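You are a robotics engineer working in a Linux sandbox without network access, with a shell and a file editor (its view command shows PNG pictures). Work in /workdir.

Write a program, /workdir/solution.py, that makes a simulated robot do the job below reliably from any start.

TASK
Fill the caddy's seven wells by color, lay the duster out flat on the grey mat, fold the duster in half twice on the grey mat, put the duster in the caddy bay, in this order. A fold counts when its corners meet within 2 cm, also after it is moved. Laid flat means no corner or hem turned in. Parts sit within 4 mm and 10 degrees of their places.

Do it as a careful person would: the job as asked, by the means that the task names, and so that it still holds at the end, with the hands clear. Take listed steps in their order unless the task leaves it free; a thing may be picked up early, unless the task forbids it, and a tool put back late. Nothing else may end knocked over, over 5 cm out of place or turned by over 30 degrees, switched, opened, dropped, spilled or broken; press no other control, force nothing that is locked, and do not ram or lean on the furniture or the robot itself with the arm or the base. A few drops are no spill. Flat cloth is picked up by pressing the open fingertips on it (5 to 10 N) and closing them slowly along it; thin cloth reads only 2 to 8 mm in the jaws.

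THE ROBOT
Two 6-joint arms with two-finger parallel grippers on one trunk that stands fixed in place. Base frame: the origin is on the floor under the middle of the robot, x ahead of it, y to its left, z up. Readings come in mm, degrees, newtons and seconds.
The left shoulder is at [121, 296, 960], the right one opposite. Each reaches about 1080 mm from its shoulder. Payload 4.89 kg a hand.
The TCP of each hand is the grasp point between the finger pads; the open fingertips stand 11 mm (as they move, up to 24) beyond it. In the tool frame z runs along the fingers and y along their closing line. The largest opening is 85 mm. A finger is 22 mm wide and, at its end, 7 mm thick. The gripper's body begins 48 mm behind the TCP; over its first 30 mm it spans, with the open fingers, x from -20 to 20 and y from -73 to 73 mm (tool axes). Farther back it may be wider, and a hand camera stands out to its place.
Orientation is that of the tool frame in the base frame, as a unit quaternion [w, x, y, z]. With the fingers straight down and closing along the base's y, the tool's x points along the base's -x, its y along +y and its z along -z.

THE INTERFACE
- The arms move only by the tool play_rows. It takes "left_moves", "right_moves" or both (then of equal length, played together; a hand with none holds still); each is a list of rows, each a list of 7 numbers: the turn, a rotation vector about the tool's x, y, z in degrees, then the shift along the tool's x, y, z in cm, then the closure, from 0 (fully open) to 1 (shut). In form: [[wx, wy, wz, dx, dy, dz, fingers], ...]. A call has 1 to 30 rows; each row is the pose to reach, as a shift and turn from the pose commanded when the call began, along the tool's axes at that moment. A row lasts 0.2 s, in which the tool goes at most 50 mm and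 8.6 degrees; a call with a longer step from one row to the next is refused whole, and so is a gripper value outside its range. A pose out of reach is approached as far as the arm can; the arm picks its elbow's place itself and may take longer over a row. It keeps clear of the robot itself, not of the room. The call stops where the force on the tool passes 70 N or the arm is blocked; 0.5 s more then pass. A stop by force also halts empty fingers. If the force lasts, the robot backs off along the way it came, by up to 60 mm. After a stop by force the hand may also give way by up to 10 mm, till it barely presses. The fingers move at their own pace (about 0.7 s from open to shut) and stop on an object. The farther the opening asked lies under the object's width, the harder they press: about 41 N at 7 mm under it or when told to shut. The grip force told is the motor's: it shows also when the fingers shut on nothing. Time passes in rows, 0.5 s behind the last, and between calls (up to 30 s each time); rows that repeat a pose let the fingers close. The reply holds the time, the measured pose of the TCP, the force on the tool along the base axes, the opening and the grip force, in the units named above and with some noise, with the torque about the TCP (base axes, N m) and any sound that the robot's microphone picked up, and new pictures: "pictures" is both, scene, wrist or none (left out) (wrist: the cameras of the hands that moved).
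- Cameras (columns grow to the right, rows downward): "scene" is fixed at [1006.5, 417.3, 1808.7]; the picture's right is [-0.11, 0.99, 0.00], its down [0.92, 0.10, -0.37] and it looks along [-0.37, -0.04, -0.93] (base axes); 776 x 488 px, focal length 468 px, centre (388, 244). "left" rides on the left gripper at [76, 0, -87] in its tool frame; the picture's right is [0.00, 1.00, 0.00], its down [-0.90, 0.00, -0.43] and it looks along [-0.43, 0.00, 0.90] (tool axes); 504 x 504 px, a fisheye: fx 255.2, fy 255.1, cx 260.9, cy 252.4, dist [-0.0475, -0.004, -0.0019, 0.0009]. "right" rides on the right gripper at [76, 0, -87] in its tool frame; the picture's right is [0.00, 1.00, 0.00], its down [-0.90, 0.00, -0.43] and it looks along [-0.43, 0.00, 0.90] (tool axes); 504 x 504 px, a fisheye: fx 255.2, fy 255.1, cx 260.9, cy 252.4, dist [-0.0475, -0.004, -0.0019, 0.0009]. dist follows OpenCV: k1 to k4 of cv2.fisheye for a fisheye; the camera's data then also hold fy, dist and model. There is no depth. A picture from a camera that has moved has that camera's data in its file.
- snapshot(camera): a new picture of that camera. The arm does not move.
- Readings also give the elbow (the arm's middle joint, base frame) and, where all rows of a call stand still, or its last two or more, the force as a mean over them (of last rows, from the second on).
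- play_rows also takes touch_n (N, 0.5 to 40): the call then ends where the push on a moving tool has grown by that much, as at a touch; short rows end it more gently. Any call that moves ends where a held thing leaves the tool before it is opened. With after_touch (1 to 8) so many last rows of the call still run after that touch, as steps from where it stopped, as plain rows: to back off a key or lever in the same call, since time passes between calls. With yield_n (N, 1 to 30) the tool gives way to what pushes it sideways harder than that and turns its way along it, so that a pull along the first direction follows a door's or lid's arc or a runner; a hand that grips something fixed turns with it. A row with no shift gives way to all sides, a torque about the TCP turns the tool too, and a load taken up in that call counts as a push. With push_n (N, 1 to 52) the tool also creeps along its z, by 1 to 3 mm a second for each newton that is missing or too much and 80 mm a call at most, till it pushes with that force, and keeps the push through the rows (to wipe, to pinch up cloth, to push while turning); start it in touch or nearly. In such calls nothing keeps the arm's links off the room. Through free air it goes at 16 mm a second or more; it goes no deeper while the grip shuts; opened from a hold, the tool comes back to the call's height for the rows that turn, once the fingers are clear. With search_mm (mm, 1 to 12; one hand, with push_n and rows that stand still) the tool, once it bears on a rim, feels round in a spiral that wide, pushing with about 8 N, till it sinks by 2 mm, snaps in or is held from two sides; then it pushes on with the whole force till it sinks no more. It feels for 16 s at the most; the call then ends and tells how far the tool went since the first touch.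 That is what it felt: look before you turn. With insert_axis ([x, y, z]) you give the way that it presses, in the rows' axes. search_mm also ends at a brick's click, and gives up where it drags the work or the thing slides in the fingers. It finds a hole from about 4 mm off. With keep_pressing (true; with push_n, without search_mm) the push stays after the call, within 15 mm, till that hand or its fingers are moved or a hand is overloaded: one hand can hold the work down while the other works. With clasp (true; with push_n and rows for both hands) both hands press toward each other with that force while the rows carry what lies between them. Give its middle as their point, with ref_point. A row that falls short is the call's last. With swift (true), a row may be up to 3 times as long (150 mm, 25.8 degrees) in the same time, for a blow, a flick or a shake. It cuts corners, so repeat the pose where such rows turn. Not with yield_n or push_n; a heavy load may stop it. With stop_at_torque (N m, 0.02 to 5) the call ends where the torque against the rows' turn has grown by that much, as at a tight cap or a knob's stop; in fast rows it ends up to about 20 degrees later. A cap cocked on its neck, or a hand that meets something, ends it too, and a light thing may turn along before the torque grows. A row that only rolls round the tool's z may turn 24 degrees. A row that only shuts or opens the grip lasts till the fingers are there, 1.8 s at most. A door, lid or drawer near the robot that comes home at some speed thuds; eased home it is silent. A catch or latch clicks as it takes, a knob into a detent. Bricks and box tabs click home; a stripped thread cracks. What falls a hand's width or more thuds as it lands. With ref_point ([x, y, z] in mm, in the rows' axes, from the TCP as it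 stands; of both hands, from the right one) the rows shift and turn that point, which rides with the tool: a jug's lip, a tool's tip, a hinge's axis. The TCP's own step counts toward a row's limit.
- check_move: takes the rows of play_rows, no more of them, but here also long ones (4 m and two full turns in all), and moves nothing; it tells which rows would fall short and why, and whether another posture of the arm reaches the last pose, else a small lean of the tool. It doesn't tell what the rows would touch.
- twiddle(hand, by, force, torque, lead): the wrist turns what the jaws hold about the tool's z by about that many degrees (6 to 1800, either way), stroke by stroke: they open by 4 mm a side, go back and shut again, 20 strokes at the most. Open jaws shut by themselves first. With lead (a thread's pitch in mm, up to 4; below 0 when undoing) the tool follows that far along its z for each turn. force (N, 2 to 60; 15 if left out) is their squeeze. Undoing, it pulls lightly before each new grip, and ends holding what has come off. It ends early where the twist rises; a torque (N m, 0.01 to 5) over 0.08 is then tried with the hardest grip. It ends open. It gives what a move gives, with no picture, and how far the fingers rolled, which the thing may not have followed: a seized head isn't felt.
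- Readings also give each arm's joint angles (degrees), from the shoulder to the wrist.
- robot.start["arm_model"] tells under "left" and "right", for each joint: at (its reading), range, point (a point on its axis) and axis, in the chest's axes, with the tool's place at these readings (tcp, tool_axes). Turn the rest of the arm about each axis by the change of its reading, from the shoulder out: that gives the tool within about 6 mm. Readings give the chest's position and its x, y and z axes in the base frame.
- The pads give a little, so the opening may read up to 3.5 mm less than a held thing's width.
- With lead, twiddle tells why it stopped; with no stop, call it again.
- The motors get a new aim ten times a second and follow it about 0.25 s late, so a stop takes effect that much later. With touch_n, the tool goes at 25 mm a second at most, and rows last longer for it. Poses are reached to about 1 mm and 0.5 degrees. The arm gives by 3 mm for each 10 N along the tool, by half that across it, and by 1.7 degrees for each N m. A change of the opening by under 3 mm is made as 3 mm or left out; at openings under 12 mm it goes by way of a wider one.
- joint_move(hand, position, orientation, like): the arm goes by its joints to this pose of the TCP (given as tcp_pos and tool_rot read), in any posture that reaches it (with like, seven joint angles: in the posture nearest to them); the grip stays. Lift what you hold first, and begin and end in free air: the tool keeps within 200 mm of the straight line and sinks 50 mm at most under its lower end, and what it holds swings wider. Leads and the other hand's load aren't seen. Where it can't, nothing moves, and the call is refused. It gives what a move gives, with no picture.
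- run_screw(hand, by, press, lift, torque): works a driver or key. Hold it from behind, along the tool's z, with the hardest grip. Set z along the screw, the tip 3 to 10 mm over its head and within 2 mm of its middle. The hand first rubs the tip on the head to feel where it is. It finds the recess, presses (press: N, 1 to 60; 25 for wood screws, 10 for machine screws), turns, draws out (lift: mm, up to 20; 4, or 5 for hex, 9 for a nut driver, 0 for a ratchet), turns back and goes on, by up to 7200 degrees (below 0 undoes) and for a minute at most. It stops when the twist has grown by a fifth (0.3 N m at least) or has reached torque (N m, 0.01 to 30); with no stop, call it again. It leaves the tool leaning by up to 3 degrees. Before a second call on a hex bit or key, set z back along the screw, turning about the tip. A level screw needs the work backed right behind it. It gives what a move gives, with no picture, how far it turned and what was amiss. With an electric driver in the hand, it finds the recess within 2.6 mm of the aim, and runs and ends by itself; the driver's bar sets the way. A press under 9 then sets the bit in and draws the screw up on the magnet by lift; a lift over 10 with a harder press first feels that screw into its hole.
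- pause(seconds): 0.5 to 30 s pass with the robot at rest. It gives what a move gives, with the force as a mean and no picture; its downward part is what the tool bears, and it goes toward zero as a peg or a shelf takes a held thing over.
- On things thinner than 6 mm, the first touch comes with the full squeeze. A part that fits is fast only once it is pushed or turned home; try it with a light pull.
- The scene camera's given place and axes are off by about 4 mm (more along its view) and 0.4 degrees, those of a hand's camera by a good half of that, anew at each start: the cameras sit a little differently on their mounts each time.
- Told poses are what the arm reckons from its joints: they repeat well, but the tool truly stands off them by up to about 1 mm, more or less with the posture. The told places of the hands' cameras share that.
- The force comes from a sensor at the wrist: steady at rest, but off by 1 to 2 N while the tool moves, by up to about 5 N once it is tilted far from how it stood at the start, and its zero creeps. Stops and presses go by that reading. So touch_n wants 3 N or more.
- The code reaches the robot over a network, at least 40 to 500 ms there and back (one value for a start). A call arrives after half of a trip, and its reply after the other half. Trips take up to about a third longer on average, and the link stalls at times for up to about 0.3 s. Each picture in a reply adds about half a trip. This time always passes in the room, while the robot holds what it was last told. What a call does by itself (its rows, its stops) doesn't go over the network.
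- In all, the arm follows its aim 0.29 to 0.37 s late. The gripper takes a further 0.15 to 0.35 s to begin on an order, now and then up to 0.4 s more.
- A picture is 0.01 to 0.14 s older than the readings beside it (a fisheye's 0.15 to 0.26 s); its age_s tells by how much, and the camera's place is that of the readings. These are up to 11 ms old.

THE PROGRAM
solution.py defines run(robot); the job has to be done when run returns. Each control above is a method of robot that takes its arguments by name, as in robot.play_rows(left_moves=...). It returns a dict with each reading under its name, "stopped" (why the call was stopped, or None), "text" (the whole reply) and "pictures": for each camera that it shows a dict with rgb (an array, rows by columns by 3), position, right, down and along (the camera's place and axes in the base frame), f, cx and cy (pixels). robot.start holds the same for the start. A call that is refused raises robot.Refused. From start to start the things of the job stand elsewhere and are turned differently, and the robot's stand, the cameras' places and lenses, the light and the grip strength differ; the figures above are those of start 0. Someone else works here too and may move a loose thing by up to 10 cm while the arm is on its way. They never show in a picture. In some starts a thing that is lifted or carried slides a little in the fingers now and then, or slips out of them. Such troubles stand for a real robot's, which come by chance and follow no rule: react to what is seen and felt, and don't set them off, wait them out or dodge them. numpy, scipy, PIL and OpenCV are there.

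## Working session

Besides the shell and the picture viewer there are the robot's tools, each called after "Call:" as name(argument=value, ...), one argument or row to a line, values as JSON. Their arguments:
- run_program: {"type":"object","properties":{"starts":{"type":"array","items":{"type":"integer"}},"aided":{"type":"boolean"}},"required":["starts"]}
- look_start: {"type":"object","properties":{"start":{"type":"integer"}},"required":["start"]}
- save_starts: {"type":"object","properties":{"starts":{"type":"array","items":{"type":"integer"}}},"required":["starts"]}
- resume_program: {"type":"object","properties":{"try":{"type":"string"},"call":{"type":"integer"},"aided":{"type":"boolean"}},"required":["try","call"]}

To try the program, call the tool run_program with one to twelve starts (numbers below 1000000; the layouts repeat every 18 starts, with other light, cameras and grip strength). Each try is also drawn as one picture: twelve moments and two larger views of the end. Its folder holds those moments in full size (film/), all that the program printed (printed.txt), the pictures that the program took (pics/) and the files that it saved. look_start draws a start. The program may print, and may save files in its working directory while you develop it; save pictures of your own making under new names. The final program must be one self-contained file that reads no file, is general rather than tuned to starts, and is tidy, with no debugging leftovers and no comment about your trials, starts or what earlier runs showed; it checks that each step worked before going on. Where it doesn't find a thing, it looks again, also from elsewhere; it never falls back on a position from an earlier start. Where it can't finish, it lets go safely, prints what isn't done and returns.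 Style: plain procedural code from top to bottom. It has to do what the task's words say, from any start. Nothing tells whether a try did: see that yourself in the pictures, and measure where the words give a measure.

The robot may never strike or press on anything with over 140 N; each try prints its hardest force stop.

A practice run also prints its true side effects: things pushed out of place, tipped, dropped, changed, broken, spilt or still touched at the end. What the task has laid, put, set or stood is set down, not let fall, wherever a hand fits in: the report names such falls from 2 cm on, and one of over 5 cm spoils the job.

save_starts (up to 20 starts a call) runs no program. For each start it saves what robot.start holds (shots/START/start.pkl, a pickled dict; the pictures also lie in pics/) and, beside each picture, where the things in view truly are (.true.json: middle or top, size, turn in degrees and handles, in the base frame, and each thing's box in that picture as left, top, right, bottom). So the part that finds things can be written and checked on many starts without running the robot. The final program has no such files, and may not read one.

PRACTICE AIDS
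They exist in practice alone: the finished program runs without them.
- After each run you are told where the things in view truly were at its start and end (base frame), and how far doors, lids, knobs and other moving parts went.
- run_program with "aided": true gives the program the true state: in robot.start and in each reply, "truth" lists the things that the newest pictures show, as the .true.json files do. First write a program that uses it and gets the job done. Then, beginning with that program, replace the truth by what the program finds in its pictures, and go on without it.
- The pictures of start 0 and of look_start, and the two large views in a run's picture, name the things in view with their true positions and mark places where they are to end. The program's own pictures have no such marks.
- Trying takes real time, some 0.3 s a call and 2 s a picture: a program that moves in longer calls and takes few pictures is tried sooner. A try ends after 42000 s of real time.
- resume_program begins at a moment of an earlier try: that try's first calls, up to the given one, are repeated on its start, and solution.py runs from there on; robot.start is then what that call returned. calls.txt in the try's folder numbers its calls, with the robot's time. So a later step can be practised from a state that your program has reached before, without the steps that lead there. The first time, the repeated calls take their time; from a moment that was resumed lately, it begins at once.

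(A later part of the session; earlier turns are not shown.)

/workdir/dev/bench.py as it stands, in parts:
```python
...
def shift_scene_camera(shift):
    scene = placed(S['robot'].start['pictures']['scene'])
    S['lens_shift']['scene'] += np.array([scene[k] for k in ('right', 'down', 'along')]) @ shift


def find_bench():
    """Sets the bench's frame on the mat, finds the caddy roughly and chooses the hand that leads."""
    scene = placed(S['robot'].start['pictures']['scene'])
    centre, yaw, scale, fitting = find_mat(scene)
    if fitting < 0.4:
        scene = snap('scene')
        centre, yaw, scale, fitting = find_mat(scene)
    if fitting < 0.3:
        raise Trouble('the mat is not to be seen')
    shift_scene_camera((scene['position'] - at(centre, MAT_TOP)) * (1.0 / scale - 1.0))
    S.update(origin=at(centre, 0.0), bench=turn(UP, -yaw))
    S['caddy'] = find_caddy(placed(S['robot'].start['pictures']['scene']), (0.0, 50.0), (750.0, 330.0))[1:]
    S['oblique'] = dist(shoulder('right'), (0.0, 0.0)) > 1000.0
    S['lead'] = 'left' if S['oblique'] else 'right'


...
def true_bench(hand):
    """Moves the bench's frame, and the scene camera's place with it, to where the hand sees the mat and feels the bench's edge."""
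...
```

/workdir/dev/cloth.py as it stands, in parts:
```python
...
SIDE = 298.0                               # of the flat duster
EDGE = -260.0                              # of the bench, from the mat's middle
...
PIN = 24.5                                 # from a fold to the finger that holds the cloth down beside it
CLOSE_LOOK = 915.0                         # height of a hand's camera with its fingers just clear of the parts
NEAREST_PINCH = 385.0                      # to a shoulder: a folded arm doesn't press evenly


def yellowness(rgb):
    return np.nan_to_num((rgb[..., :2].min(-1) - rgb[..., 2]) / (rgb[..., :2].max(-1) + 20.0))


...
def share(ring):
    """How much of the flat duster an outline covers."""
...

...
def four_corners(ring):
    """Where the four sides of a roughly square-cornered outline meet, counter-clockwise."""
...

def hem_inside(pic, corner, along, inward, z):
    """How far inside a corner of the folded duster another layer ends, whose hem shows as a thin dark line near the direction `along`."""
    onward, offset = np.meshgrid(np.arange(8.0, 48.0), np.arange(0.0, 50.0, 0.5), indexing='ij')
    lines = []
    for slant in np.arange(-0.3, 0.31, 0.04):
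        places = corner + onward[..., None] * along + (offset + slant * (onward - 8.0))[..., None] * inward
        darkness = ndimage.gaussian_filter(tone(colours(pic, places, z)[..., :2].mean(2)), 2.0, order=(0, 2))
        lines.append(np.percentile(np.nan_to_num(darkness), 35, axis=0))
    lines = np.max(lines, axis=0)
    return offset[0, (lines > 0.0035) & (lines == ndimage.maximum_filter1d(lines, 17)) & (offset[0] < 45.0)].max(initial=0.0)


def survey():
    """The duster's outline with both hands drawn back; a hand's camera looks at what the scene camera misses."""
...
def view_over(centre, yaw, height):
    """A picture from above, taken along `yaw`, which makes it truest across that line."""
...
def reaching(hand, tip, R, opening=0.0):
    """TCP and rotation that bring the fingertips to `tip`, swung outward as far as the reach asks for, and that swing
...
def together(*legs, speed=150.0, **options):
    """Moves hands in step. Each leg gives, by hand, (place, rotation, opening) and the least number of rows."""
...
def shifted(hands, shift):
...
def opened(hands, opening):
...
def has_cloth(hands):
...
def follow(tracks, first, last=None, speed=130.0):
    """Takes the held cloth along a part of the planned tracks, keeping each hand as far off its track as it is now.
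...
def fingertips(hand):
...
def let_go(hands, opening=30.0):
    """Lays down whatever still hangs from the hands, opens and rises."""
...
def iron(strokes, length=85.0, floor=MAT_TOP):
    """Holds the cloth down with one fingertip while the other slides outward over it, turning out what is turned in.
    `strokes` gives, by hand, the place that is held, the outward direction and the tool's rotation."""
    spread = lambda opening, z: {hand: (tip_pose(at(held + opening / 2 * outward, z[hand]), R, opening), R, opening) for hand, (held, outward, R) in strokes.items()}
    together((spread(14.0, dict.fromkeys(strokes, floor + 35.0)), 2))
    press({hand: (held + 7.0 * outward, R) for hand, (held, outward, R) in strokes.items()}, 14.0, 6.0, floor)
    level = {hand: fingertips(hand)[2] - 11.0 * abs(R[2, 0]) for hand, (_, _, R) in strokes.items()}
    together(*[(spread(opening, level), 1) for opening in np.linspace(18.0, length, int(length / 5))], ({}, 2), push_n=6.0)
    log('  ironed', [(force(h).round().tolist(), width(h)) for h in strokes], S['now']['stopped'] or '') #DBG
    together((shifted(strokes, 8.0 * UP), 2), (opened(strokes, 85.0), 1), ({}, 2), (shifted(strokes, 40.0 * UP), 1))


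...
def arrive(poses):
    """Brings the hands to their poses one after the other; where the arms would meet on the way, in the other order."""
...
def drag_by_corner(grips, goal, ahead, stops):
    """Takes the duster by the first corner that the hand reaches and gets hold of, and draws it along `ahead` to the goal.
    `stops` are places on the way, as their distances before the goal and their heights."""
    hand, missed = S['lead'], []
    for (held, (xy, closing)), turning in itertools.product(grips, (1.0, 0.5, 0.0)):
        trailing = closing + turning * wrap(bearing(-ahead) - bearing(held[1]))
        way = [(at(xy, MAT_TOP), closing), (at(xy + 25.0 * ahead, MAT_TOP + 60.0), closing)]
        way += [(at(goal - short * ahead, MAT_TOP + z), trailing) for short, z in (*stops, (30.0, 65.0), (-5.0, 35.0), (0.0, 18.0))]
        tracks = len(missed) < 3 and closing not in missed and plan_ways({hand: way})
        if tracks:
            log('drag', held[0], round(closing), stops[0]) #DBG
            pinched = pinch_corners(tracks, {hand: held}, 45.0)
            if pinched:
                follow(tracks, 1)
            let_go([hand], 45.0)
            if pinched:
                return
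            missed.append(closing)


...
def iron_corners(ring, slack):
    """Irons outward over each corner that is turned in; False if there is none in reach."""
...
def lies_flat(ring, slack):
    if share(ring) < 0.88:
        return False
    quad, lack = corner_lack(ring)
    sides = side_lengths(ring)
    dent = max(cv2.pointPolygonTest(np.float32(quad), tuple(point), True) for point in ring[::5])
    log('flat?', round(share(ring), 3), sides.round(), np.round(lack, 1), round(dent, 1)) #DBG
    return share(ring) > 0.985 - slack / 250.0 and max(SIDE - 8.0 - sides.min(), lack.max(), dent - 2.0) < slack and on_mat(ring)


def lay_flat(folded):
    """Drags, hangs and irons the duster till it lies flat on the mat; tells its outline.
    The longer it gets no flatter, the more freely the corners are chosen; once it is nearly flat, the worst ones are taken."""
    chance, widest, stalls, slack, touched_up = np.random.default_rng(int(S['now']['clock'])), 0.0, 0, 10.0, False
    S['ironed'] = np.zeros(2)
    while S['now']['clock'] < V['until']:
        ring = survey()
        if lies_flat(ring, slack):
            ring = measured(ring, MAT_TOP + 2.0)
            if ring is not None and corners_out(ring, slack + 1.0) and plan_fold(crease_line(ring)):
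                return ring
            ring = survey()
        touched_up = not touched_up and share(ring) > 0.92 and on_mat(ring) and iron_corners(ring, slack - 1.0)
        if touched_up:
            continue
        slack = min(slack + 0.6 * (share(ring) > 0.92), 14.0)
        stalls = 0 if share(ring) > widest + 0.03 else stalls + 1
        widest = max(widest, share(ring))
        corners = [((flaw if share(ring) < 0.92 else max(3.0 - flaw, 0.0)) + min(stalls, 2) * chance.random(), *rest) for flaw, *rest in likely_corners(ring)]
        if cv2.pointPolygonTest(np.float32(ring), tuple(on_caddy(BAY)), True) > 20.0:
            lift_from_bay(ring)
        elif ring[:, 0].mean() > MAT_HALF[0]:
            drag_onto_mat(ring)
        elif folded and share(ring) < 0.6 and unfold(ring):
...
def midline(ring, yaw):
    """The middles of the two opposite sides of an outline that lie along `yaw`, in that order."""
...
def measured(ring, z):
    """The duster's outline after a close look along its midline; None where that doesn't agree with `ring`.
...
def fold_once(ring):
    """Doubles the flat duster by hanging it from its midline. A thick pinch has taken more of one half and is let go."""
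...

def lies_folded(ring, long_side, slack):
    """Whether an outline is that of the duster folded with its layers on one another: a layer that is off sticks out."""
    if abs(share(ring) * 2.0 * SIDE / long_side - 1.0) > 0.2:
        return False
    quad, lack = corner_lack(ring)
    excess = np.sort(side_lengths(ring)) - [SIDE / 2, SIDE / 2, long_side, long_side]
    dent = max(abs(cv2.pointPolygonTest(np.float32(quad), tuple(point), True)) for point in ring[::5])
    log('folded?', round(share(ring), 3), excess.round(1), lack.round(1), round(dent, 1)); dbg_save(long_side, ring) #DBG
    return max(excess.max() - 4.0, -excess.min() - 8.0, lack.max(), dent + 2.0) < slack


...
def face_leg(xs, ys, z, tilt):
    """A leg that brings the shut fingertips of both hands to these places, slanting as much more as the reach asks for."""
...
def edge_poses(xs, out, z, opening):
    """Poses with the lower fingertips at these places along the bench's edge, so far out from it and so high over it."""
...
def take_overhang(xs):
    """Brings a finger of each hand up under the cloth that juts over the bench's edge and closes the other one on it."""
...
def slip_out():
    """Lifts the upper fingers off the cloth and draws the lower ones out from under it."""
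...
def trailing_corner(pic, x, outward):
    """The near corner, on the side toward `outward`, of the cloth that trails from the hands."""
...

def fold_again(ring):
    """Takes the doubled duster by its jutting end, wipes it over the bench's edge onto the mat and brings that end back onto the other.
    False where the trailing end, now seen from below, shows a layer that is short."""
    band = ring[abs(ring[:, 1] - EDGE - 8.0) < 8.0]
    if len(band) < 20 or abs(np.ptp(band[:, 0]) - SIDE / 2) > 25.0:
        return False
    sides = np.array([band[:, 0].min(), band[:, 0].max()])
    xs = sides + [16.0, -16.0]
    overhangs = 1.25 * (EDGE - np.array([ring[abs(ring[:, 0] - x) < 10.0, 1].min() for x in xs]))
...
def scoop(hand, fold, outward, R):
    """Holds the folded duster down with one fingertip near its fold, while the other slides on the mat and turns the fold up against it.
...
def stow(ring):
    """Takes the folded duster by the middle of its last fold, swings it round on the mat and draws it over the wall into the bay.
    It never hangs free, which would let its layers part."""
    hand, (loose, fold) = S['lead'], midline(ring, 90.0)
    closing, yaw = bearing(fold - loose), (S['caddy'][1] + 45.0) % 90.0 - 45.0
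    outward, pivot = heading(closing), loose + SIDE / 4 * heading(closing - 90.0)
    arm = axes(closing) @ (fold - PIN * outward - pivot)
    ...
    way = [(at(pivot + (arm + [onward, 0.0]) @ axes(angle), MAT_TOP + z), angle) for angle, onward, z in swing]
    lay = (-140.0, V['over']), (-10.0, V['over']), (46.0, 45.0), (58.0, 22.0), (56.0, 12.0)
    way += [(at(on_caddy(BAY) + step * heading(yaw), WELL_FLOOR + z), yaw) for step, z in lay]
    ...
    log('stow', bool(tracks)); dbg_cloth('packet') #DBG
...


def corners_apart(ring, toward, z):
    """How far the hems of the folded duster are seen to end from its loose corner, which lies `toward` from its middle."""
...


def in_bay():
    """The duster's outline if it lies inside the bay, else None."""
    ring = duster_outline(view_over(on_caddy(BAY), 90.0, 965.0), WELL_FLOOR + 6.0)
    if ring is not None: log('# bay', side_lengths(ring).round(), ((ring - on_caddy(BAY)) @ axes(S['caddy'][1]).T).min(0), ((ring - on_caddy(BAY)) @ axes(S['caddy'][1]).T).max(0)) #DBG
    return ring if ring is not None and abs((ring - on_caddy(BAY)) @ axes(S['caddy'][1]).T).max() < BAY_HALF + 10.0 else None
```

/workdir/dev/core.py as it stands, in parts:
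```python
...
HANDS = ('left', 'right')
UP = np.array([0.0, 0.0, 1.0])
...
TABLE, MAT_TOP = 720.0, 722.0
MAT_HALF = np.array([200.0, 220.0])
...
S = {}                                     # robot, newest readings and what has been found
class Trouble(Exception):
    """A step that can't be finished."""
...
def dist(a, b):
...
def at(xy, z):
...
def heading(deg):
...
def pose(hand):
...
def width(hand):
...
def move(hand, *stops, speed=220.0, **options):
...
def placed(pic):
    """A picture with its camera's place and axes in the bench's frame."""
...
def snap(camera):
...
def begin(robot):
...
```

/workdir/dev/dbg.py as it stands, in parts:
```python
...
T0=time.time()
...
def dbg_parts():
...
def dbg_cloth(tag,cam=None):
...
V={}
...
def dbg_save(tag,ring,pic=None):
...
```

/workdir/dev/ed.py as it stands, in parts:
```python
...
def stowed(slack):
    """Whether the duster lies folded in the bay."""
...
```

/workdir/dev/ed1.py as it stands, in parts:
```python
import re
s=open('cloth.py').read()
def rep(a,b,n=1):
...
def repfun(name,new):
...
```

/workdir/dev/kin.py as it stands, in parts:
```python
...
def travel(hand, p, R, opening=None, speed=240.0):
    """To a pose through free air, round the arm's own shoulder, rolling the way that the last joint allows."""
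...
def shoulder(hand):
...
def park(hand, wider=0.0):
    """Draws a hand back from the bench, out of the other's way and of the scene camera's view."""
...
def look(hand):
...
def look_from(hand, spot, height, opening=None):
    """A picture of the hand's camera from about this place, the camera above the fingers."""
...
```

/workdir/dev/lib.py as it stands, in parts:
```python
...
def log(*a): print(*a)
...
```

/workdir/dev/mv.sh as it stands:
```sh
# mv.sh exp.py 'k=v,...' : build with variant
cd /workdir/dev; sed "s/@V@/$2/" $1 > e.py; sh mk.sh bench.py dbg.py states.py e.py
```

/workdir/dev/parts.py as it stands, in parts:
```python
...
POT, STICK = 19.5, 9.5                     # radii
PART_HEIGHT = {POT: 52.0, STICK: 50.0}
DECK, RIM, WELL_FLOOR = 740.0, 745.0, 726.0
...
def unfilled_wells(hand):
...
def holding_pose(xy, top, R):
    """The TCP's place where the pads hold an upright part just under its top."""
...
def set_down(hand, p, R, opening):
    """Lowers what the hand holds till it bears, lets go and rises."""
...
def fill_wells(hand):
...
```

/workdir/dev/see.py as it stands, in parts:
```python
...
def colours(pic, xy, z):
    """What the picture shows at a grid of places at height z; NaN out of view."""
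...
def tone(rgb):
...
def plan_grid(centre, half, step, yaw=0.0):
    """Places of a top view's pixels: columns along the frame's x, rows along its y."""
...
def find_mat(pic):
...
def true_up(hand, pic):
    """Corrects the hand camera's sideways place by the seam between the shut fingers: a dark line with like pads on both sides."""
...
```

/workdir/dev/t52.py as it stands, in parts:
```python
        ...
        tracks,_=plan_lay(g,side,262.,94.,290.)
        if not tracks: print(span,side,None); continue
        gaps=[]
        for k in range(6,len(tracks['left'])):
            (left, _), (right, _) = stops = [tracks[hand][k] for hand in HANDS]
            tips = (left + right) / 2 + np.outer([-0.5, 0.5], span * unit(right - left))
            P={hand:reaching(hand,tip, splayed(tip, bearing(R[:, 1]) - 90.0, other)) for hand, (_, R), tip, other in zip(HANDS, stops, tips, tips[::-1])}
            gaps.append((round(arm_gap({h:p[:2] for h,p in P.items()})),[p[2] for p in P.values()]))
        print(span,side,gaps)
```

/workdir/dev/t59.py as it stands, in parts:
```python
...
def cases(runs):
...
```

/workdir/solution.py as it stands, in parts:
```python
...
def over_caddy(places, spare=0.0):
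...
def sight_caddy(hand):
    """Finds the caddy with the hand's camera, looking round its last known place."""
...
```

```bash
cd /workdir/runs; grep -h -B3 -A2 "LOST" 15[0-7]_start*/log.txt | cut -c1-210 | head -90; grep -h SHORT 15[2-7]_start*/log.txt | sed 's/^ *[0-9]* //' | sed 's/[0-9.]\+/N/g' | cut -c1-150 | sort | uniq -c | sort -rn | head
```

```text
 107   corner right [ -17.06 -221.76] [-6.78 -2.5 ]
 122   gathered [(7.1, 3.5), (8.7, 1.6)] 
 125 SHORT  [' out of reach, approached as far as the arm can: row 1 (row 1: the arm would meet the other arm; short by 15.0 mm and 5.0 degrees)']
 125 LOST [1.9, 1.6]
 131   taut 260.0 1.9 1.6
 149   ironed [([4.0, 0.0, 5.0], 85.6), ([4.0, -1.0, 5.0], 85.1)] 
--
 111   corner right [ 155.37 -160.76] [4.53 2.11]
 125   gathered [(10.1, 8.2), (7.3, 2.0)] 
 131 SHORT stopped in row 15 (left hand): the held thing left the tool; the comma []
 131 LOST [0.0, 2.0]
 147 TRUE survey (-22,-163,1) (-75,-123,20) (73,-145,40) (37,-203,0) top 40.0 open 0.33 pairs 79 all 150 w 0.0 44.9
 147 drag [  92.67 -202.19] -133 (360.0, 250.0)
--
 433   gathered [(8.8, 7.6), (9.2, 4.8)] 
 441   taut 107.0 2.1 1.7
 442 SHORT stopped in row 6 (left hand): the force on the tool passed its limit a []
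 442 LOST [2.1, 1.7]
 448 SHORT  ['each, approached as far as the arm can: row 9 (row 9: joint 3 at its end (1 is at the shoulder); short by 20.0 mm and 0.0 degrees)']
 457   ironed [([-7.0, -4.0, 4.0], 85.3), ([6.0, -1.0, 6.0], 86.3)] 
--
 770   gathered [(8.0, 2.1), (8.6, 2.1)] 
 776   taut 110.0 2.1 2.1
 777 SHORT stopped in row 6 (left hand): the force on the tool passed its limit a []
 777 LOST [2.1, 2.1]
 793   ironed [([-0.0, -4.0, 6.0], 86.1), ([-1.0, -1.0, 5.0], 85.7)] 
 804   ironed [([0.0, -4.0, 5.0], 86.1), ([-1.0, -2.0, 5.0], 86.1)] 
--
 278   corner right [ 179.21 -150.77] [6.07 2.32]
 290   gathered [(8.1, 2.9), (7.7, 6.8)] 
 293 SHORT stopped in row 4 (right hand): the held thing left the tool; the comma []
 293 LOST [2.1, 0.0]
 309 TRUE survey (-81,-199,1) (163,-138,2) (-81,-226,9) (-133,53,1) top 32.0 open 0.5 pairs 259 all 353 w 45.2 0.0
 309 lay 13.0 [-129.   58.] [ -81. -224.] [-1. -0.] False
--
  77   corner right [ -13.02 -215.82] [-3.82 -4.18]
  90   gathered [(7.9, 4.5), (7.8, 2.8)] 
  94 SHORT  ['d out of reach, approached as far as the arm can: row 2 (row 2: the arm would meet the other arm; short by 6.0 mm and 2.0 degrees)']
  94 LOST [2.1, 2.1]
 100   taut 262.0 2.1 2.1
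 119   ironed [([2.0, 0.0, 5.0], 85.8), ([5.0, 0.0, 5.0], 86.4)] 
     93 SHORT  ["t of reach, approached as far as the arm can: row N (row N: the arm would meet the robot's body; short by N mm and N degrees)"]
     34 SHORT stopped in row N (left hand): the held thing left the tool; the comman []
     15 SHORT stopped in row N (right hand): the held thing left the tool; the comma []
      6 SHORT  ['each, approached as far as the arm can: row N (row N: joint N at its end (N is at the shoulder); short by N mm and N degrees)']
      6 SHORT  [" of reach, approached as far as the arm can: row N (row N: the arm would meet the robot's body; short by N mm and N degrees)"]
      3 SHORT  ["ut of reach, approached as far as the arm can: row N (row N: the arm would meet the robot's body; short by N mm and N degrees)"]
      2 SHORT stopped in row N (left hand): the force on the tool passed its limit a []
      1 SHORT stopped in row N (left hand): the held thing left the tool; the comma []
      1 SHORT stopped in row N (left hand): the arm was blocked (hand on the other a ['d out of reach, approached as far as the arm can: row N (row N: the arm
      1 SHORT  ['reach, approached as far as the arm can: row N (row N: joint N at its end (N is at the shoulder); short by N mm and N degrees)']
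```

```bash
cd /workdir/runs; grep -B2 -A1 "held thing left" 15[3-7]_start*/log.txt | cut -c1-150 | sed 's/_start/:/; s/.log.txt//' | head -100; grep -B3 -A2 "was blocked" 15[2-7]_start*/log.txt | cut -c1-250
```

```text
153:192- 111   corner right [ 155.37 -160.76] [4.53 2.11]
153:192- 125   gathered [(10.1, 8.2), (7.3, 2.0)] 
153:192: 131 SHORT stopped in row 15 (left hand): the held thing left the tool; the comma []
153:192- 131 LOST [0.0, 2.0]
--
153:192- 336   taut 249.0 4.4 3.1
153:192- 353   ironed [([-1.0, -4.0, 6.0], 86.0), ([1.0, -5.0, 6.0], 86.4)] 
153:192: 355 SHORT stopped in row 4 (right hand): the held thing left the tool; the comma []
153:192- 364   ironed [([0.0, -4.0, 5.0], 86.0), ([-0.0, -3.0, 5.0], 86.0)] 
--
153:197-  97   taut 180.0 2.3 2.0
153:197- 115   ironed [([4.0, -1.0, 6.0], 86.1), ([3.0, -2.0, 4.0], 86.4)] 
153:197: 117 SHORT stopped in row 4 (right hand): the held thing left the tool; the comma []
153:197- 126   ironed [([3.0, 0.0, 5.0], 85.5), ([3.0, -2.0, 4.0], 85.5)] 
--
153:197- 328   taut 241.0 1.7 2.0
153:197- 346   ironed [([4.0, -1.0, 5.0], 86.1), ([5.0, -1.0, 5.0], 86.4)] 
153:197: 347 SHORT stopped in row 4 (right hand): the held thing left the tool; the comma []
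153:197- 357   ironed [([3.0, -1.0, 5.0], 86.1), ([3.0, -2.0, 6.0], 86.1)] 
--
154:198- 244   plan 25.0 left
154:198- 275   gathered [(7.3, 0.0), (7.5, 0.0)] 
154:198: 276 SHORT stopped in row 4 (left hand): the held thing left the tool; the comman []
154:198- 292 TRUE survey (-90,-206,5) (-151,83,10) (129,137,5) (165,-154,1) top 20.0 open 0.94 pairs 284 all 406 w 29.9 29.9
--
154:198- 307   corner right [ 162.25 -153.1 ] [ 1.2  -0.29]
154:198- 321   gathered [(5.9, 0.0), (7.7, 3.9)] 
154:198: 323 SHORT stopped in row 4 (right hand): the held thing left the tool; the comma []
154:198- 338 TRUE survey (-90,-206,5) (-151,83,10) (130,137,5) (159,-157,1) top 21.0 open 0.94 pairs 285 all 407 w 44.9 44.9
--
154:198- 397   corner right [ 161.89 -153.8 ] [ 0.48 -1.83]
154:198- 410   gathered [(7.8, 0.0), (7.3, 3.7)] 
154:198: 412 SHORT stopped in row 4 (left hand): the held thing left the tool; the comman []
154:198- 428 TRUE survey (-90,-206,5) (-151,83,10) (130,135,6) (166,-154,1) top 15.0 open 0.95 pairs 285 all 406 w 44.9 45.3
--
154:198- 531   corner right [ 170.65 -162.57] [5.49 4.98]
154:198- 545   gathered [(7.9, 1.2), (7.2, 4.4)] 
154:198: 546 SHORT stopped in row 4 (left hand): the held thing left the tool; the comman []
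154:198- 562 TRUE survey (176,-165,1) (148,130,1) (-25,93,2) (-40,-194,1) top 20.0 open 0.81 pairs 217 all 374 w 44.9 44.9
--
154:198- 626   corner right [ 168.15 -164.32] [ 2.26 -0.49]
154:198- 640   gathered [(7.4, 2.8), (7.6, 2.3)] 
154:198: 642 SHORT stopped in row 4 (left hand): the held thing left the tool; the comman []
154:198- 665 TRUE survey (-111,-106,5) (124,-96,28) (109,-160,3) (91,-122,5) top 35.0 open 0.37 pairs 202 all 236 w 0.0 45.3
--
154:198- 704   gathered [(18.5, 2.1), (8.2, 3.2)] 
154:198- 715   taut 262.0 0.0 1.6
154:198: 716 SHORT stopped in row 1 (left hand): the held thing left the tool; the comman []
154:198- 727 TROUBLE the duster does not lie flat
--
154:199-  79   corner right [ 172.89 -149.21] [4.32 0.5 ]
154:199-  93   gathered [(7.4, 0.0), (7.6, 2.0)] 
154:199:  95 SHORT stopped in row 4 (left hand): the held thing left the tool; the comman []
154:199- 108 TRUE survey (-21,-217,1) (182,-155,3) (99,119,1) (-161,5,1) top 39.0 open 0.78 pairs 283 all 378 w 44.9 44.9
--
154:199- 247   corner right [127.96 111.44] [1.56 1.19]
154:199- 266   gathered [(7.3, 2.0), (8.3, 6.8)] 
154:199: 268 SHORT stopped in row 4 (left hand): the held thing left the tool; the comman []
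154:199- 282 TRUE survey (-128,120,7) (140,104,1) (159,-162,4) (-136,-173,14) top 19.0 open 0.93 pairs 293 all 402 w 44.9 45.6
--
154:199- 296   corner right [ 153.86 -159.5 ] [ 3.14 -1.47]
154:199- 309   gathered [(6.4, 1.7), (7.4, 0.3)] 
154:199: 310 SHORT stopped in row 4 (left hand): the held thing left the tool; the comman []
154:199- 324 TRUE survey (-136,117,6) (140,104,1) (155,-165,4) (-138,-165,1) top 17.0 open 0.93 pairs 282 all 405 w 44.9 45.2
--
154:199- 420   corner right [ 148.94 -156.29] [ 2.17 -1.14]
154:199- 428   gathered [(6.8, 0.0), (8.4, 0.0)] 
154:199: 429 SHORT stopped in row 4 (left hand): the held thing left the tool; the comman []
154:199- 442 TRUE survey (-136,117,6) (140,104,1) (153,-160,5) (-138,-148,1) top 19.0 open 0.9 pairs 265 all 400 w 44.9 44.9
--
154:199- 453   corner right [135.91 101.44] [3.33 0.53]
154:199- 467   gathered [(8.5, 1.7), (6.8, 1.4)] 
154:199: 468 SHORT stopped in row 4 (left hand): the held thing left the tool; the comman []
154:199- 481 TRUE survey (-136,118,6) (148,92,1) (153,-160,5) (-138,-148,1) top 21.0 open 0.89 pairs 266 all 400 w 44.9 44.9
--
154:199- 567   corner right [-136.18 -144.91] [-0.04 -4.86]
154:199- 576   gathered [(8.4, 0.0), (6.3, 0.0)] 
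154:199: 577 SHORT stopped in row 4 (right hand): the held thing left the tool; the comma []
154:199- 591 TRUE survey (-144,99,6) (146,96,2) (150,-157,5) (-138,-149,1) top 16.0 open 0.86 pairs 253 all 389 w 44.9 44.9
--
154:200- 152   corner right [ 164.88 -166.19] [ 1.82 -2.16]
154:200- 165   gathered [(7.9, 0.8), (6.9, 3.1)] 
154:200: 166 SHORT stopped in row 4 (left hand): the held thing left the tool; the comman []
154:200- 178 TRUE survey (43,-153,2) (173,-169,1) (98,110,1) (-151,-3,1) top 33.0 open 0.73 pairs 273 all 363 w 45.2 44.7
--
154:200- 345   corner right [ 167.04 -170.47] [ 2.41 -1.05]
154:200- 357   gathered [(7.8, 0.0), (7.6, 0.8)] 
154:200: 359 SHORT stopped in row 4 (right hand): the held thing left the tool; the comma []
154:200- 373 TRUE survey (170,-173,6) (-95,-209,7) (-144,82,4) (147,121,1) top 16.0 open 0.95 pairs 293 all 408 w 44.7 45.2
--
154:200- 425   corner right [ 165.83 -170.75] [ 0.12 -2.52]
154:200- 437   gathered [(6.6, 0.0), (6.9, 4.7)] 
154:200: 439 SHORT stopped in row 4 (left hand): the held thing left the tool; the comman []
154:200- 453 TRUE survey (166,-172,1) (-95,-209,7) (-143,83,4) (151,118,1) top 15.0 open 0.95 pairs 295 all 409 w 44.7 44.7
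--
154:200- 601   plan 25.0 left
154:200- 630   gathered [(7.0, 2.1), (8.1, 0.0)] 
154:200: 631 SHORT stopped in row 4 (right hand): the held thing left the tool; the comma []
154:200- 644 TRUE survey (181,-169,3) (-86,-204,8) (-129,90,3) (137,121,1) top 15.0 open 0.92 pairs 269 all 403 w 29.6 29.9
--
155_start199/log.txt- 615   taut 104.0 2.4 2.7
155_start199/log.txt- 631   ironed [([-8.0, -4.0, 6.0], 86.0), ([10.0, -1.0, 4.0], 85.7)] 
155_start199/log.txt- 643   ironed [([-15.0, -5.0, 7.0], 85.7), ([16.0, -0.0, 5.0], 86.7)] 
155_start199/log.txt: 644 SHORT stopped in row 3 (left hand): the arm was blocked (hand on the other a ['d out of reach, approached as far as the arm can: row 3 (row 3: the arm would meet the other arm; short by 9.0 mm and 0.0 degrees)', ' out of rea
155_start199/log.txt- 657 TRUE survey (-74,109,3) (-79,113,1) (115,-20,1) (178,169,7) top 44.0 open 0.35 pairs 199 all 262 w 85.3 85.3
155_start199/log.txt- 657 drag [114.96 -16.96] 47 (360.0, 250.0)
```

```bash
cd /workdir/dev; cp cloth.py old_cloth_14.txt; cat ed1.py; python3 - <<'E'
exec(open('ed1.py').read())
rep("""    together((shifted(strokes, 8.0 * UP), 2), (opened(strokes, 85.0), 1), ({}, 2), (shifted(strokes, 40.0 * UP), 1))
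""","""    together(({hand: (pose(hand)[0] + 8.0 * UP, None, 85.0) for hand in strokes}, 2))
    together((shifted(strokes, 40.0 * UP), 1))
""")
repfun('hem_inside','''def edge_inside(pic, corner, z):
    """Whether a sharp edge shows near a corner of the folded duster, well inside its outline: a layer that is short or turned in."""
    sharpest, grain = [], []
    for yaw in range(0, 180, 20):
        grid = plan_grid(corner, (88.0, 88.0), 0.5, yaw)
        plan = np.nan_to_num(colours(pic, grid, z))
        yellow = cv2.GaussianBlur(yellowness(plan), (0, 0), 2.0)
        inside = (0.5 * ndimage.distance_transform_edt(yellow > 0.6 * np.percentile(yellow, 95)) > 13.0) & (dist(grid, corner) < 75.0)
        if not inside.any():
            return True
        bend = abs(ndimage.gaussian_filter(tone(plan[..., :2].mean(2)), (5.0, 2.0), order=(0, 2)))[inside]
        sharpest.append(bend.max())
        grain.append(np.median(bend))
    log('#e%.1f' % (max(sharpest) / np.mean(grain))) #DBG
    return max(sharpest) > 9.8 * np.mean(grain)
''')
repfun('corners_apart','''def layers_meet(ring, toward, z):
    """Looks closely at the folded duster's loose corner, which lies `toward` from its middle."""
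    quad = four_corners(ring)
    corner = quad[np.argmax(quad @ heading(toward))]
    pic = view_over(corner - 21.0 * heading(toward), 90.0, CLOSE_LOOK)
    dbg_save('close%d' % toward, ring, pic) #DBG
    return not edge_inside(pic, corner, z)
''')
repfun('fold_again','''def bring_end_back(xs, sides):
    """Lays the held end of the duster on the one that trails under it; False where that one, seen from below now, isn't even."""
    together(face_leg(xs, -108.0, 80.0, 15.0), ({}, 3), speed=100.0)
    pics = [snap(hand) for hand in HANDS]
    corners = np.array([trailing_corner(pic, x, heading(yaw)) for pic, x, yaw in zip(pics, xs, (180.0, 0.0))])
    log('  trailing', corners.round(1).tolist()); dbg_cloth('back') #DBG
    xs, ys = xs + np.mean(corners[:, 0] - sides) - 5.0, corners[:, 1] + 12.5
    together(face_leg(xs, ys + 15.0, 25.0, 40.0), face_leg(xs, ys, 11.0, 45.0), ({}, 2), speed=80.0)
    return not edge_inside(pics[0], corners[0], MAT_TOP + 3.0)


def fold_again(ring):
    """Takes the doubled duster by its jutting end, wipes it over the bench's edge onto the mat and brings that end back onto the other.
    False where it has to be laid out anew."""
    band = ring[abs(ring[:, 1] - EDGE - 8.0) < 8.0]
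    if len(band) < 20 or abs(np.ptp(band[:, 0]) - SIDE / 2) > 25.0:
        return False
    sides = np.array([band[:, 0].min(), band[:, 0].max()])
    xs = sides + [16.0, -16.0]
    overhangs = 1.25 * (EDGE - np.array([ring[abs(ring[:, 0] - x) < 10.0, 1].min() for x in xs]))
    log('# over', overhangs.round()) #DBG
    park(S['lead'])
    if not (abs(overhangs - 20.0).max() < 11.0 and overhangs[1] - overhangs[0] < 9.5 and arrive(edge_poses(xs, 35.0, 70.0, 85.0))):
        return False
    even = True
    if take_overhang(xs):
        dbg_cloth('gripped', 'left') #DBG
        aside = min(0.0, MAT_HALF[0] - 18.0 - sides[1])
        way = [(EDGE - 30.0, 290.0, 15.0), (EDGE - 42.0, 290.0, 15.0), (EDGE - 38.0, 170.0, 15.0), (EDGE - 38.0, 170.0, 15.0),
               (-180.0, 100.0, 15.0), (-50.0, 100.0, 21.0), (32.0, 108.0, 27.0)]
        together(face_leg(xs, EDGE - 5.0, 40.0, 45.0), *[face_leg(xs + aside, *stop) for stop in way], ({}, 2), speed=140.0)
        even = has_cloth(HANDS)
        if even:
            even = bring_end_back(xs + aside, sides + aside)
        else:
            together(face_leg(xs + aside, *way[-1]), face_leg(xs + aside, 32.0, 15.0, 45.0), speed=140.0)
    slip_out()
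    return even
''')
rep("""    return max(excess.max() - 4.0, -excess.min() - 8.0, lack.max(), dent + 2.0) < slack
""","""    return excess.max() < 21.0 and excess[-1] * (long_side == SIDE) < 5.0 and excess.min() > -22.0 and lack.max() < 17.0 and dent < 15.0
""")
rep("def lies_folded(ring, long_side, slack):","def lies_folded(ring, long_side):")
rep("max(SIDE - 8.0 - sides.min(), lack.max(), dent - 2.0) < slack","max(SIDE - 8.0 - sides.min(), lack.max() + 1.5, dent - 2.0) < slack")
rep("iron_corners(ring, slack - 1.0)","iron_corners(ring, slack - 2.0)")
rep("slack + 0.6 * (share(ring) > 0.92)","slack + 0.5 * (share(ring) > 0.92)")
open('cloth.py','w').write(s)
E
cat > job.py <<'E'


def fold_and_stow():
    """Takes the doubled duster on to the bay, step by step, as long as it lies well folded. Tells whether it is stowed."""
    S['flaps'] = [PIN]
    for _ in range(7):
        ring = survey()
        if share(ring) > 0.6 or ring[:, 0].mean() > MAT_HALF[0]:
            return False
        long_side, loose_corner, z = (SIDE, 135.0, MAT_TOP + 3.0) if share(ring) > 0.37 else (SIDE / 2, -135.0, MAT_TOP + 6.0)
        ring = measured(ring, z)
        if ring is None or not (lies_folded(ring, long_side) and layers_meet(ring, loose_corner, z)):
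            return False
        if long_side == SIDE:
            if not fold_again(ring):
                return False
        elif stow(ring):
            ring = in_bay()
            dbg_cloth('stowed') #DBG
            return ring is not None and lies_folded(ring, SIDE / 2) and layers_meet(ring, 135.0, WELL_FLOOR + 5.0)
    return False


def put_duster_away():
    """Lays the duster flat, folds it twice and stows it; where a step doesn't come out right, begins again."""
    for again in itertools.count():
        fold_once(lay_flat(again > 0))
        if fold_and_stow():
            log('#DONE') #DBG
            if V.get('forever'): continue #DBG
            return


def set_down_loads():
    """Puts whatever a hand still holds down on the mat."""
    for hand in HANDS:
        if S['opening'][hand] == 0.0 and width(hand) > 0.8:
            (p, R), spot = pose(hand), np.clip(shoulder(hand)[:2], -MAT_HALF + 70.0, MAT_HALF - 70.0)
            travel(hand, at(spot, p[2]), R, speed=160.0)
            set_down(hand, holding_pose(spot, MAT_TOP + PART_HEIGHT[STICK], R), R, width(hand) + 20.0)


def run(robot):
    begin(robot)
    V.update(@V@) #DBG
    left_to_do = ["filling the caddy's wells", 'laying the duster flat, folding it twice and putting it in the bay']
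    try:
        find_bench()
        other = HANDS[S['lead'] == 'left']
        park(other)
        move(other, (None, None, 0.0, 5))
        true_up(other, look(other))
        true_up(S['lead'], look_from(S['lead'], S['caddy'][0], 1000.0, 0.0))
        if V.get('wells', 1): #DBG
            fill_wells(S['lead'])
        del left_to_do[0]
        log('WELLS'); dbg_parts() #DBG
        true_bench(S['lead'])
        put_duster_away()
        left_to_do.clear()
        if V.get('wells', 1) and unfilled_wells(S['lead']):
            print('Not done: a well is no longer filled')
    except (Trouble, robot.Refused) as trouble:
        print('Not done: %s (%s)' % ('; '.join(left_to_do) or 'the last look at the wells', trouble))
        log('TROUBLE', trouble) #DBG
        set_down_loads()
    if 'lead' in S:
        for hand in HANDS + HANDS:
            park(hand)
    log('END', time.time() - T0) #DBG
E
python3 - <<'E'
import re
b=open('/workdir/dev/bench.py').read()
old=b[b.index("    scene = placed(S['robot'].start['pictures']['scene'])\n    centre, yaw, scale"):b.index("    S.update(origin=at(centre")]
b=b.replace(old,"""    for camera in ('scene', 'scene', *HANDS):
        pic = snap(camera)
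        centre, yaw, scale, fitting = find_mat(pic)
        if fitting > 0.3:
            break
    else:
        raise Trouble('the mat is not to be seen')
    log('mat', fitting) #DBG
    if camera == 'scene':
        shift_scene_camera((pic['position'] - at(centre, MAT_TOP)) * (1.0 / scale - 1.0))
""")
open('/workdir/dev/bench.py','w').write(b)
E
cat > t64.py <<'E'
import sys
from lib import *
import lib
from t59 import cases
R=[]
for kind,run,s,p,corner,hems,z,C in cases(sys.argv[1:]):
    o=[]; lib.log=lambda *a:o.append(a[0]); edge_inside(p,corner,z)
    R.append((kind,np.linalg.norm(C[:,None]-C,axis=2).max(),o[0][2:]))
for kind in 'bmB': print(kind,' '.join('%d:%s'%r[1:] for r in sorted(R,key=lambda r:-r[1]) if r[0]==kind))
E
time python3 t64.py 152 153 154 155 156 157; sh mv.sh job.py 'wells=0,until=420,over=70.'
```

```text
import re
s=open('cloth.py').read()
def rep(a,b,n=1):
    global s
    assert s.count(a)>=1,a
    s=s.replace(a,b) if n==0 else s.replace(a,b,n)
def repfun(name,new):
    global s
    m=re.search(r'^def %s\(.*?(?=^\n\n(?:def |# ---)|\Z)'%name,s,re.S|re.M)
    assert m,name
    s=s[:m.start()]+new.strip('\n')+'\n'+s[m.end():]
b 72:17.9 37:20.3 27:27.1 24:21.8 24:31.8 24:15.2 23:68.2 18:6.1 16:6.6 16:5.6 15:5.1 14:5.9 13:6.1 13:5.6 12:5.6 11:6.4 11:7.8 11:5.9 11:6.0 10:7.2 10:6.2 10:5.9 10:5.9 9:6.0 9:7.6 8:5.5 8:5.5 8:6.6 8:5.9 8:5.6 8:7.1 7:5.8 7:6.6 7:5.9 7:6.3 7:7.1 6:6.3 6:6.4 6:6.8 6:6.2 6:5.6 6:6.1 5:5.7 5:5.7 5:5.3 5:6.2 5:5.6 4:6.2 4:6.4 4:5.2 4:6.6 4:5.6 4:5.7 3:6.4 2:7.0 1:6.3 1:6.7
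m 55:28.3 48:48.7 32:6.1 32:17.5 30:6.7 29:5.3 27:18.6 27:19.9 27:22.0 23:10.9 22:6.0 21:24.8 21:6.7 21:5.4 21:5.5 20:5.1 20:5.5 20:5.8 20:5.9 20:6.1 18:5.7 18:7.6 18:5.3 18:7.3 18:6.8 17:7.1 17:18.5 17:6.4 16:7.1 16:6.0 16:5.8 15:5.7 15:5.5 15:6.0 15:7.7 14:6.0 14:5.3 14:5.4 13:6.3 13:6.0 13:5.5 12:7.2 12:6.5 12:7.0 12:6.8 12:5.0 12:7.0 11:5.3 10:6.0 10:6.7 10:5.9 9:6.0 9:6.7 8:6.4 7:6.8 7:6.5
B 44:11.2 42:45.5 37:13.7 31:42.7 30:18.3 29:21.4 28:10.8 24:52.0 23:6.7 22:19.0 19:13.7 19:18.4 18:6.3 17:8.1 16:8.0 15:6.6 15:14.5 12:5.7 12:6.2 10:6.3 10:6.9 9:6.2 9:6.8 8:7.0
real	0m37.799s
user	0m33.908s
sys	0m5.014s
```

```bash
cd /workdir/dev; python3 - <<'E'
exec(open('ed1.py').read())
rep("""    It never hangs free, which would let its layers part.\"\"\"
    hand, (loose, fold) = S['lead'], midline(ring, 90.0)
""","""    It never hangs free, which would let its layers part. Tells whether it got as far as the caddy.\"\"\"
    hand, (loose, fold) = S['lead'], midline(ring, 90.0)
    sight_caddy(hand)
""")
rep("(-140.0, V['over']), (-10.0, V['over'])","(-140.0, 70.0), (-10.0, 70.0)")
old=s[s.index("    if tracks:\n        if scoop(hand, fold"):s.index("\n\ndef layers_meet")]
rep(old,"""    if not tracks:
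        return False
    if scoop(hand, fold, outward, reaching(hand, *tracks[hand][0])[1]):
        follow(tracks, 1, speed=80.0)
    there = over_caddy(fingertips(hand)[:2])
    let_go([hand], 24.0 if there else PIN + 10.0)
    return there
""")
rep("""    return not edge_inside(pics[0], corners[0], MAT_TOP + 3.0)""","""    return late() or not edge_inside(pics[0], corners[0], MAT_TOP + 3.0)""")
rep("""NEAREST_PINCH = 385.0                      # to a shoulder: a folded arm doesn't press evenly
""","""NEAREST_PINCH = 385.0                      # to a shoulder: a folded arm doesn't press evenly
LATE, TOO_LATE = 4200.0, 6000.0            # seconds; from the first on a doubtful fold is kept, at the second the job is given up
""")
rep("""def yellowness(rgb):""","""def late():
    return S['now']['clock'] > LATE


def yellowness(rgb):""")
rep("S['now']['clock'] < V['until']","S['now']['clock'] < TOO_LATE")
repfun('layers_meet','''def well_folded(ring, long_side, toward, z):
    """Checks the folded duster's outline, then looks closely at its loose corner, which lies `toward` from its middle."""
    if ring is None or late() or not lies_folded(ring, long_side):
        return ring is not None and late()
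    quad = four_corners(ring)
    corner = quad[np.argmax(quad @ heading(toward))]
    pic = view_over(corner - 21.0 * heading(toward), 90.0, CLOSE_LOOK)
    dbg_save('close%d' % toward if z != MAT_TOP + 3.0 else 'doubled', ring, pic) #DBG
    return not edge_inside(pic, corner, z)
''')
open('cloth.py','w').write(s)
j=open('job.py').read()
j=j.replace("if ring is None or not (lies_folded(ring, long_side) and layers_meet(ring, loose_corner, z)):","if not well_folded(ring, long_side, loose_corner, z):")
j=j.replace("""            ring = in_bay()
            dbg_cloth('stowed') #DBG
            return ring is not None and lies_folded(ring, SIDE / 2) and layers_meet(ring, 135.0, WELL_FLOOR + 5.0)
""","""            return well_folded(in_bay(), SIDE / 2, 135.0, WELL_FLOOR + 5.0)
""")
j=j.replace("""            if V.get('forever'): continue #DBG
            return
""","""            if V.get('forever'): continue #DBG
            break
    if late():
        print("Perhaps not done: the folded duster's corners may not meet")
""")
j=j.replace("    V.update(@V@) #DBG\n","    V.update(@V@); globals().update(TOO_LATE=V.get('until', TOO_LATE)) #DBG\n    if not V.get('wells', 1): globals().update(fill_wells=lambda h: 0, unfilled_wells=lambda h: 0) #DBG\n")
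j=j.replace("""        if V.get('wells', 1): #DBG
            fill_wells(S['lead'])
""","""        fill_wells(S['lead'])
""").replace("V.get('wells', 1) and unfilled","unfilled")
open('job.py','w').write(j)
exec(open('ed1.py').read())
rep("""    if ring is not None: log('# bay',""","""    dbg_cloth('stowed') #DBG
    if ring is not None: log('# bay',""")
open('cloth.py','w').write(s)
E
grep -n "V\[" *.py | grep -E "^(core|kin|see|parts|cloth|bench|job)\.py"; sh mv.sh job.py 'until=1300'; python3 -m pyflakes ../solution.py 2>&1 | head; cat st.py
```

```text
python3.13: No module named pyflakes
# st.py RUN [starts]: one line per start
import sys,glob,re,numpy as np
run=sys.argv[1]
fs=sorted(glob.glob('/workdir/runs/%s_start*/log.txt'%run),key=lambda f:int(re.search(r'start(\d+)',f)[1]))
for f in fs:
    s=re.search(r'start(\d+)',f)[1]
    if len(sys.argv)>2 and s not in sys.argv[2:]: continue
    L=open(f).read().split('WELLS')[-1].split('\n'); out=[]
    for l in L:
        w=l.split()
        if len(w)<2: continue
        if w[1]=='TRUE' and w[2] in('survey','stowed','packet') and 'open' in l:
            o=float(re.search(r'open ([\d.]+)',l)[1]); p,a=re.search(r'pairs (\d+) all (\d+)',l).groups()
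            t='%s%d'%({'survey':'','stowed':'B','packet':'P'}[w[2]],round(o*100))+('/a'+a if int(a)<80 else '/p'+p if int(p)<70 and o<.6 else '')
            if not out or out[-1]!=t: out.append(t)
        elif w[1]=='drag': out.append('d')
        elif w[1]=='lay': out.append('L'+w[2]+('' if w[-1]=='True' else 'n'))
        elif w[1]=='flat?':
            v=re.findall(r'\[([^\]]*)\]',l); out[-1]+='(%d)'%max(map(float,v[1].split()))
        elif w[1]=='fold': out.append('F')
        elif w[1]=='overhang': out.append('R%d'%float(w[2]))
        elif w[1]=='taken': out.append('t'+'|'.join(x for x in w[-2:] if float(x)<20))
        elif w[1]=='scooped': out.append('s'+w[2])
        elif w[1] in('LOST','TROUBLE','SHORT'): out.append(w[1])
        elif w[1].startswith('#'): out.append(' '.join(w[1:]))
    print(s,'D' if int(s)%18 in(0,2,4,5,8,11,13,17) else 'H',' '.join(out)[:int(__import__('os').environ.get('W',330))])
```

```bash
cd /workdir/dev; cat > lint.py <<'E'
import ast,sys,builtins,symtable
src=open(sys.argv[1]).read(); t=ast.parse(src)
top=symtable.symtable(src,'s','exec'); defined={s.get_name() for s in top.get_symbols() if s.is_assigned() or s.is_imported()}
used=set()
def walk(tb):
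    for s in tb.get_symbols():
        if s.is_referenced() and (s.is_global() or tb is top):
            used.add(s.get_name())
            if s.get_name() not in defined and not hasattr(builtins,s.get_name()): print('undefined',s.get_name(),'in',tb.get_name())
    for c in tb.get_children(): walk(c)
walk(top); print('unused',sorted(defined-used-{'run'}))
F={n.name:n for n in t.body if isinstance(n,ast.FunctionDef)}
for f in F.values():
    loads={n.id for n in ast.walk(f) if isinstance(n,ast.Name) and isinstance(n.ctx,ast.Load)}
    stores={n.id for n in ast.walk(f) if isinstance(n,ast.Name) and isinstance(n.ctx,ast.Store)}|{a.arg for a in f.args.args}
    if stores-loads-{'_'}: print('unused in',f.name,stores-loads-{'_'})
    if stores&set(F): print('shadows in',f.name,stores&set(F))
for n in ast.walk(t):
    if isinstance(n,ast.Call) and isinstance(n.func,ast.Name) and n.func.id in F and not any(isinstance(a,ast.Starred) for a in n.args):
        a=F[n.func.id].args
        if not a.vararg and not len(a.args)-len(a.defaults)<=len(n.args)+len(n.keywords)<=len(a.args): print('arity',n.func.id,n.lineno)
print(len(src.split('\n')),'lines, longest',max(map(len,src.split('\n'))))
E
python3 lint.py ../solution.py
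```

```text
unused ['STATES', 'dbg_begin', 'dbg_diff']
shadows in outline {'run'}
shadows in duster_outline {'run'}
arity play 139
arity play 1051
1839 lines, longest 2842
```

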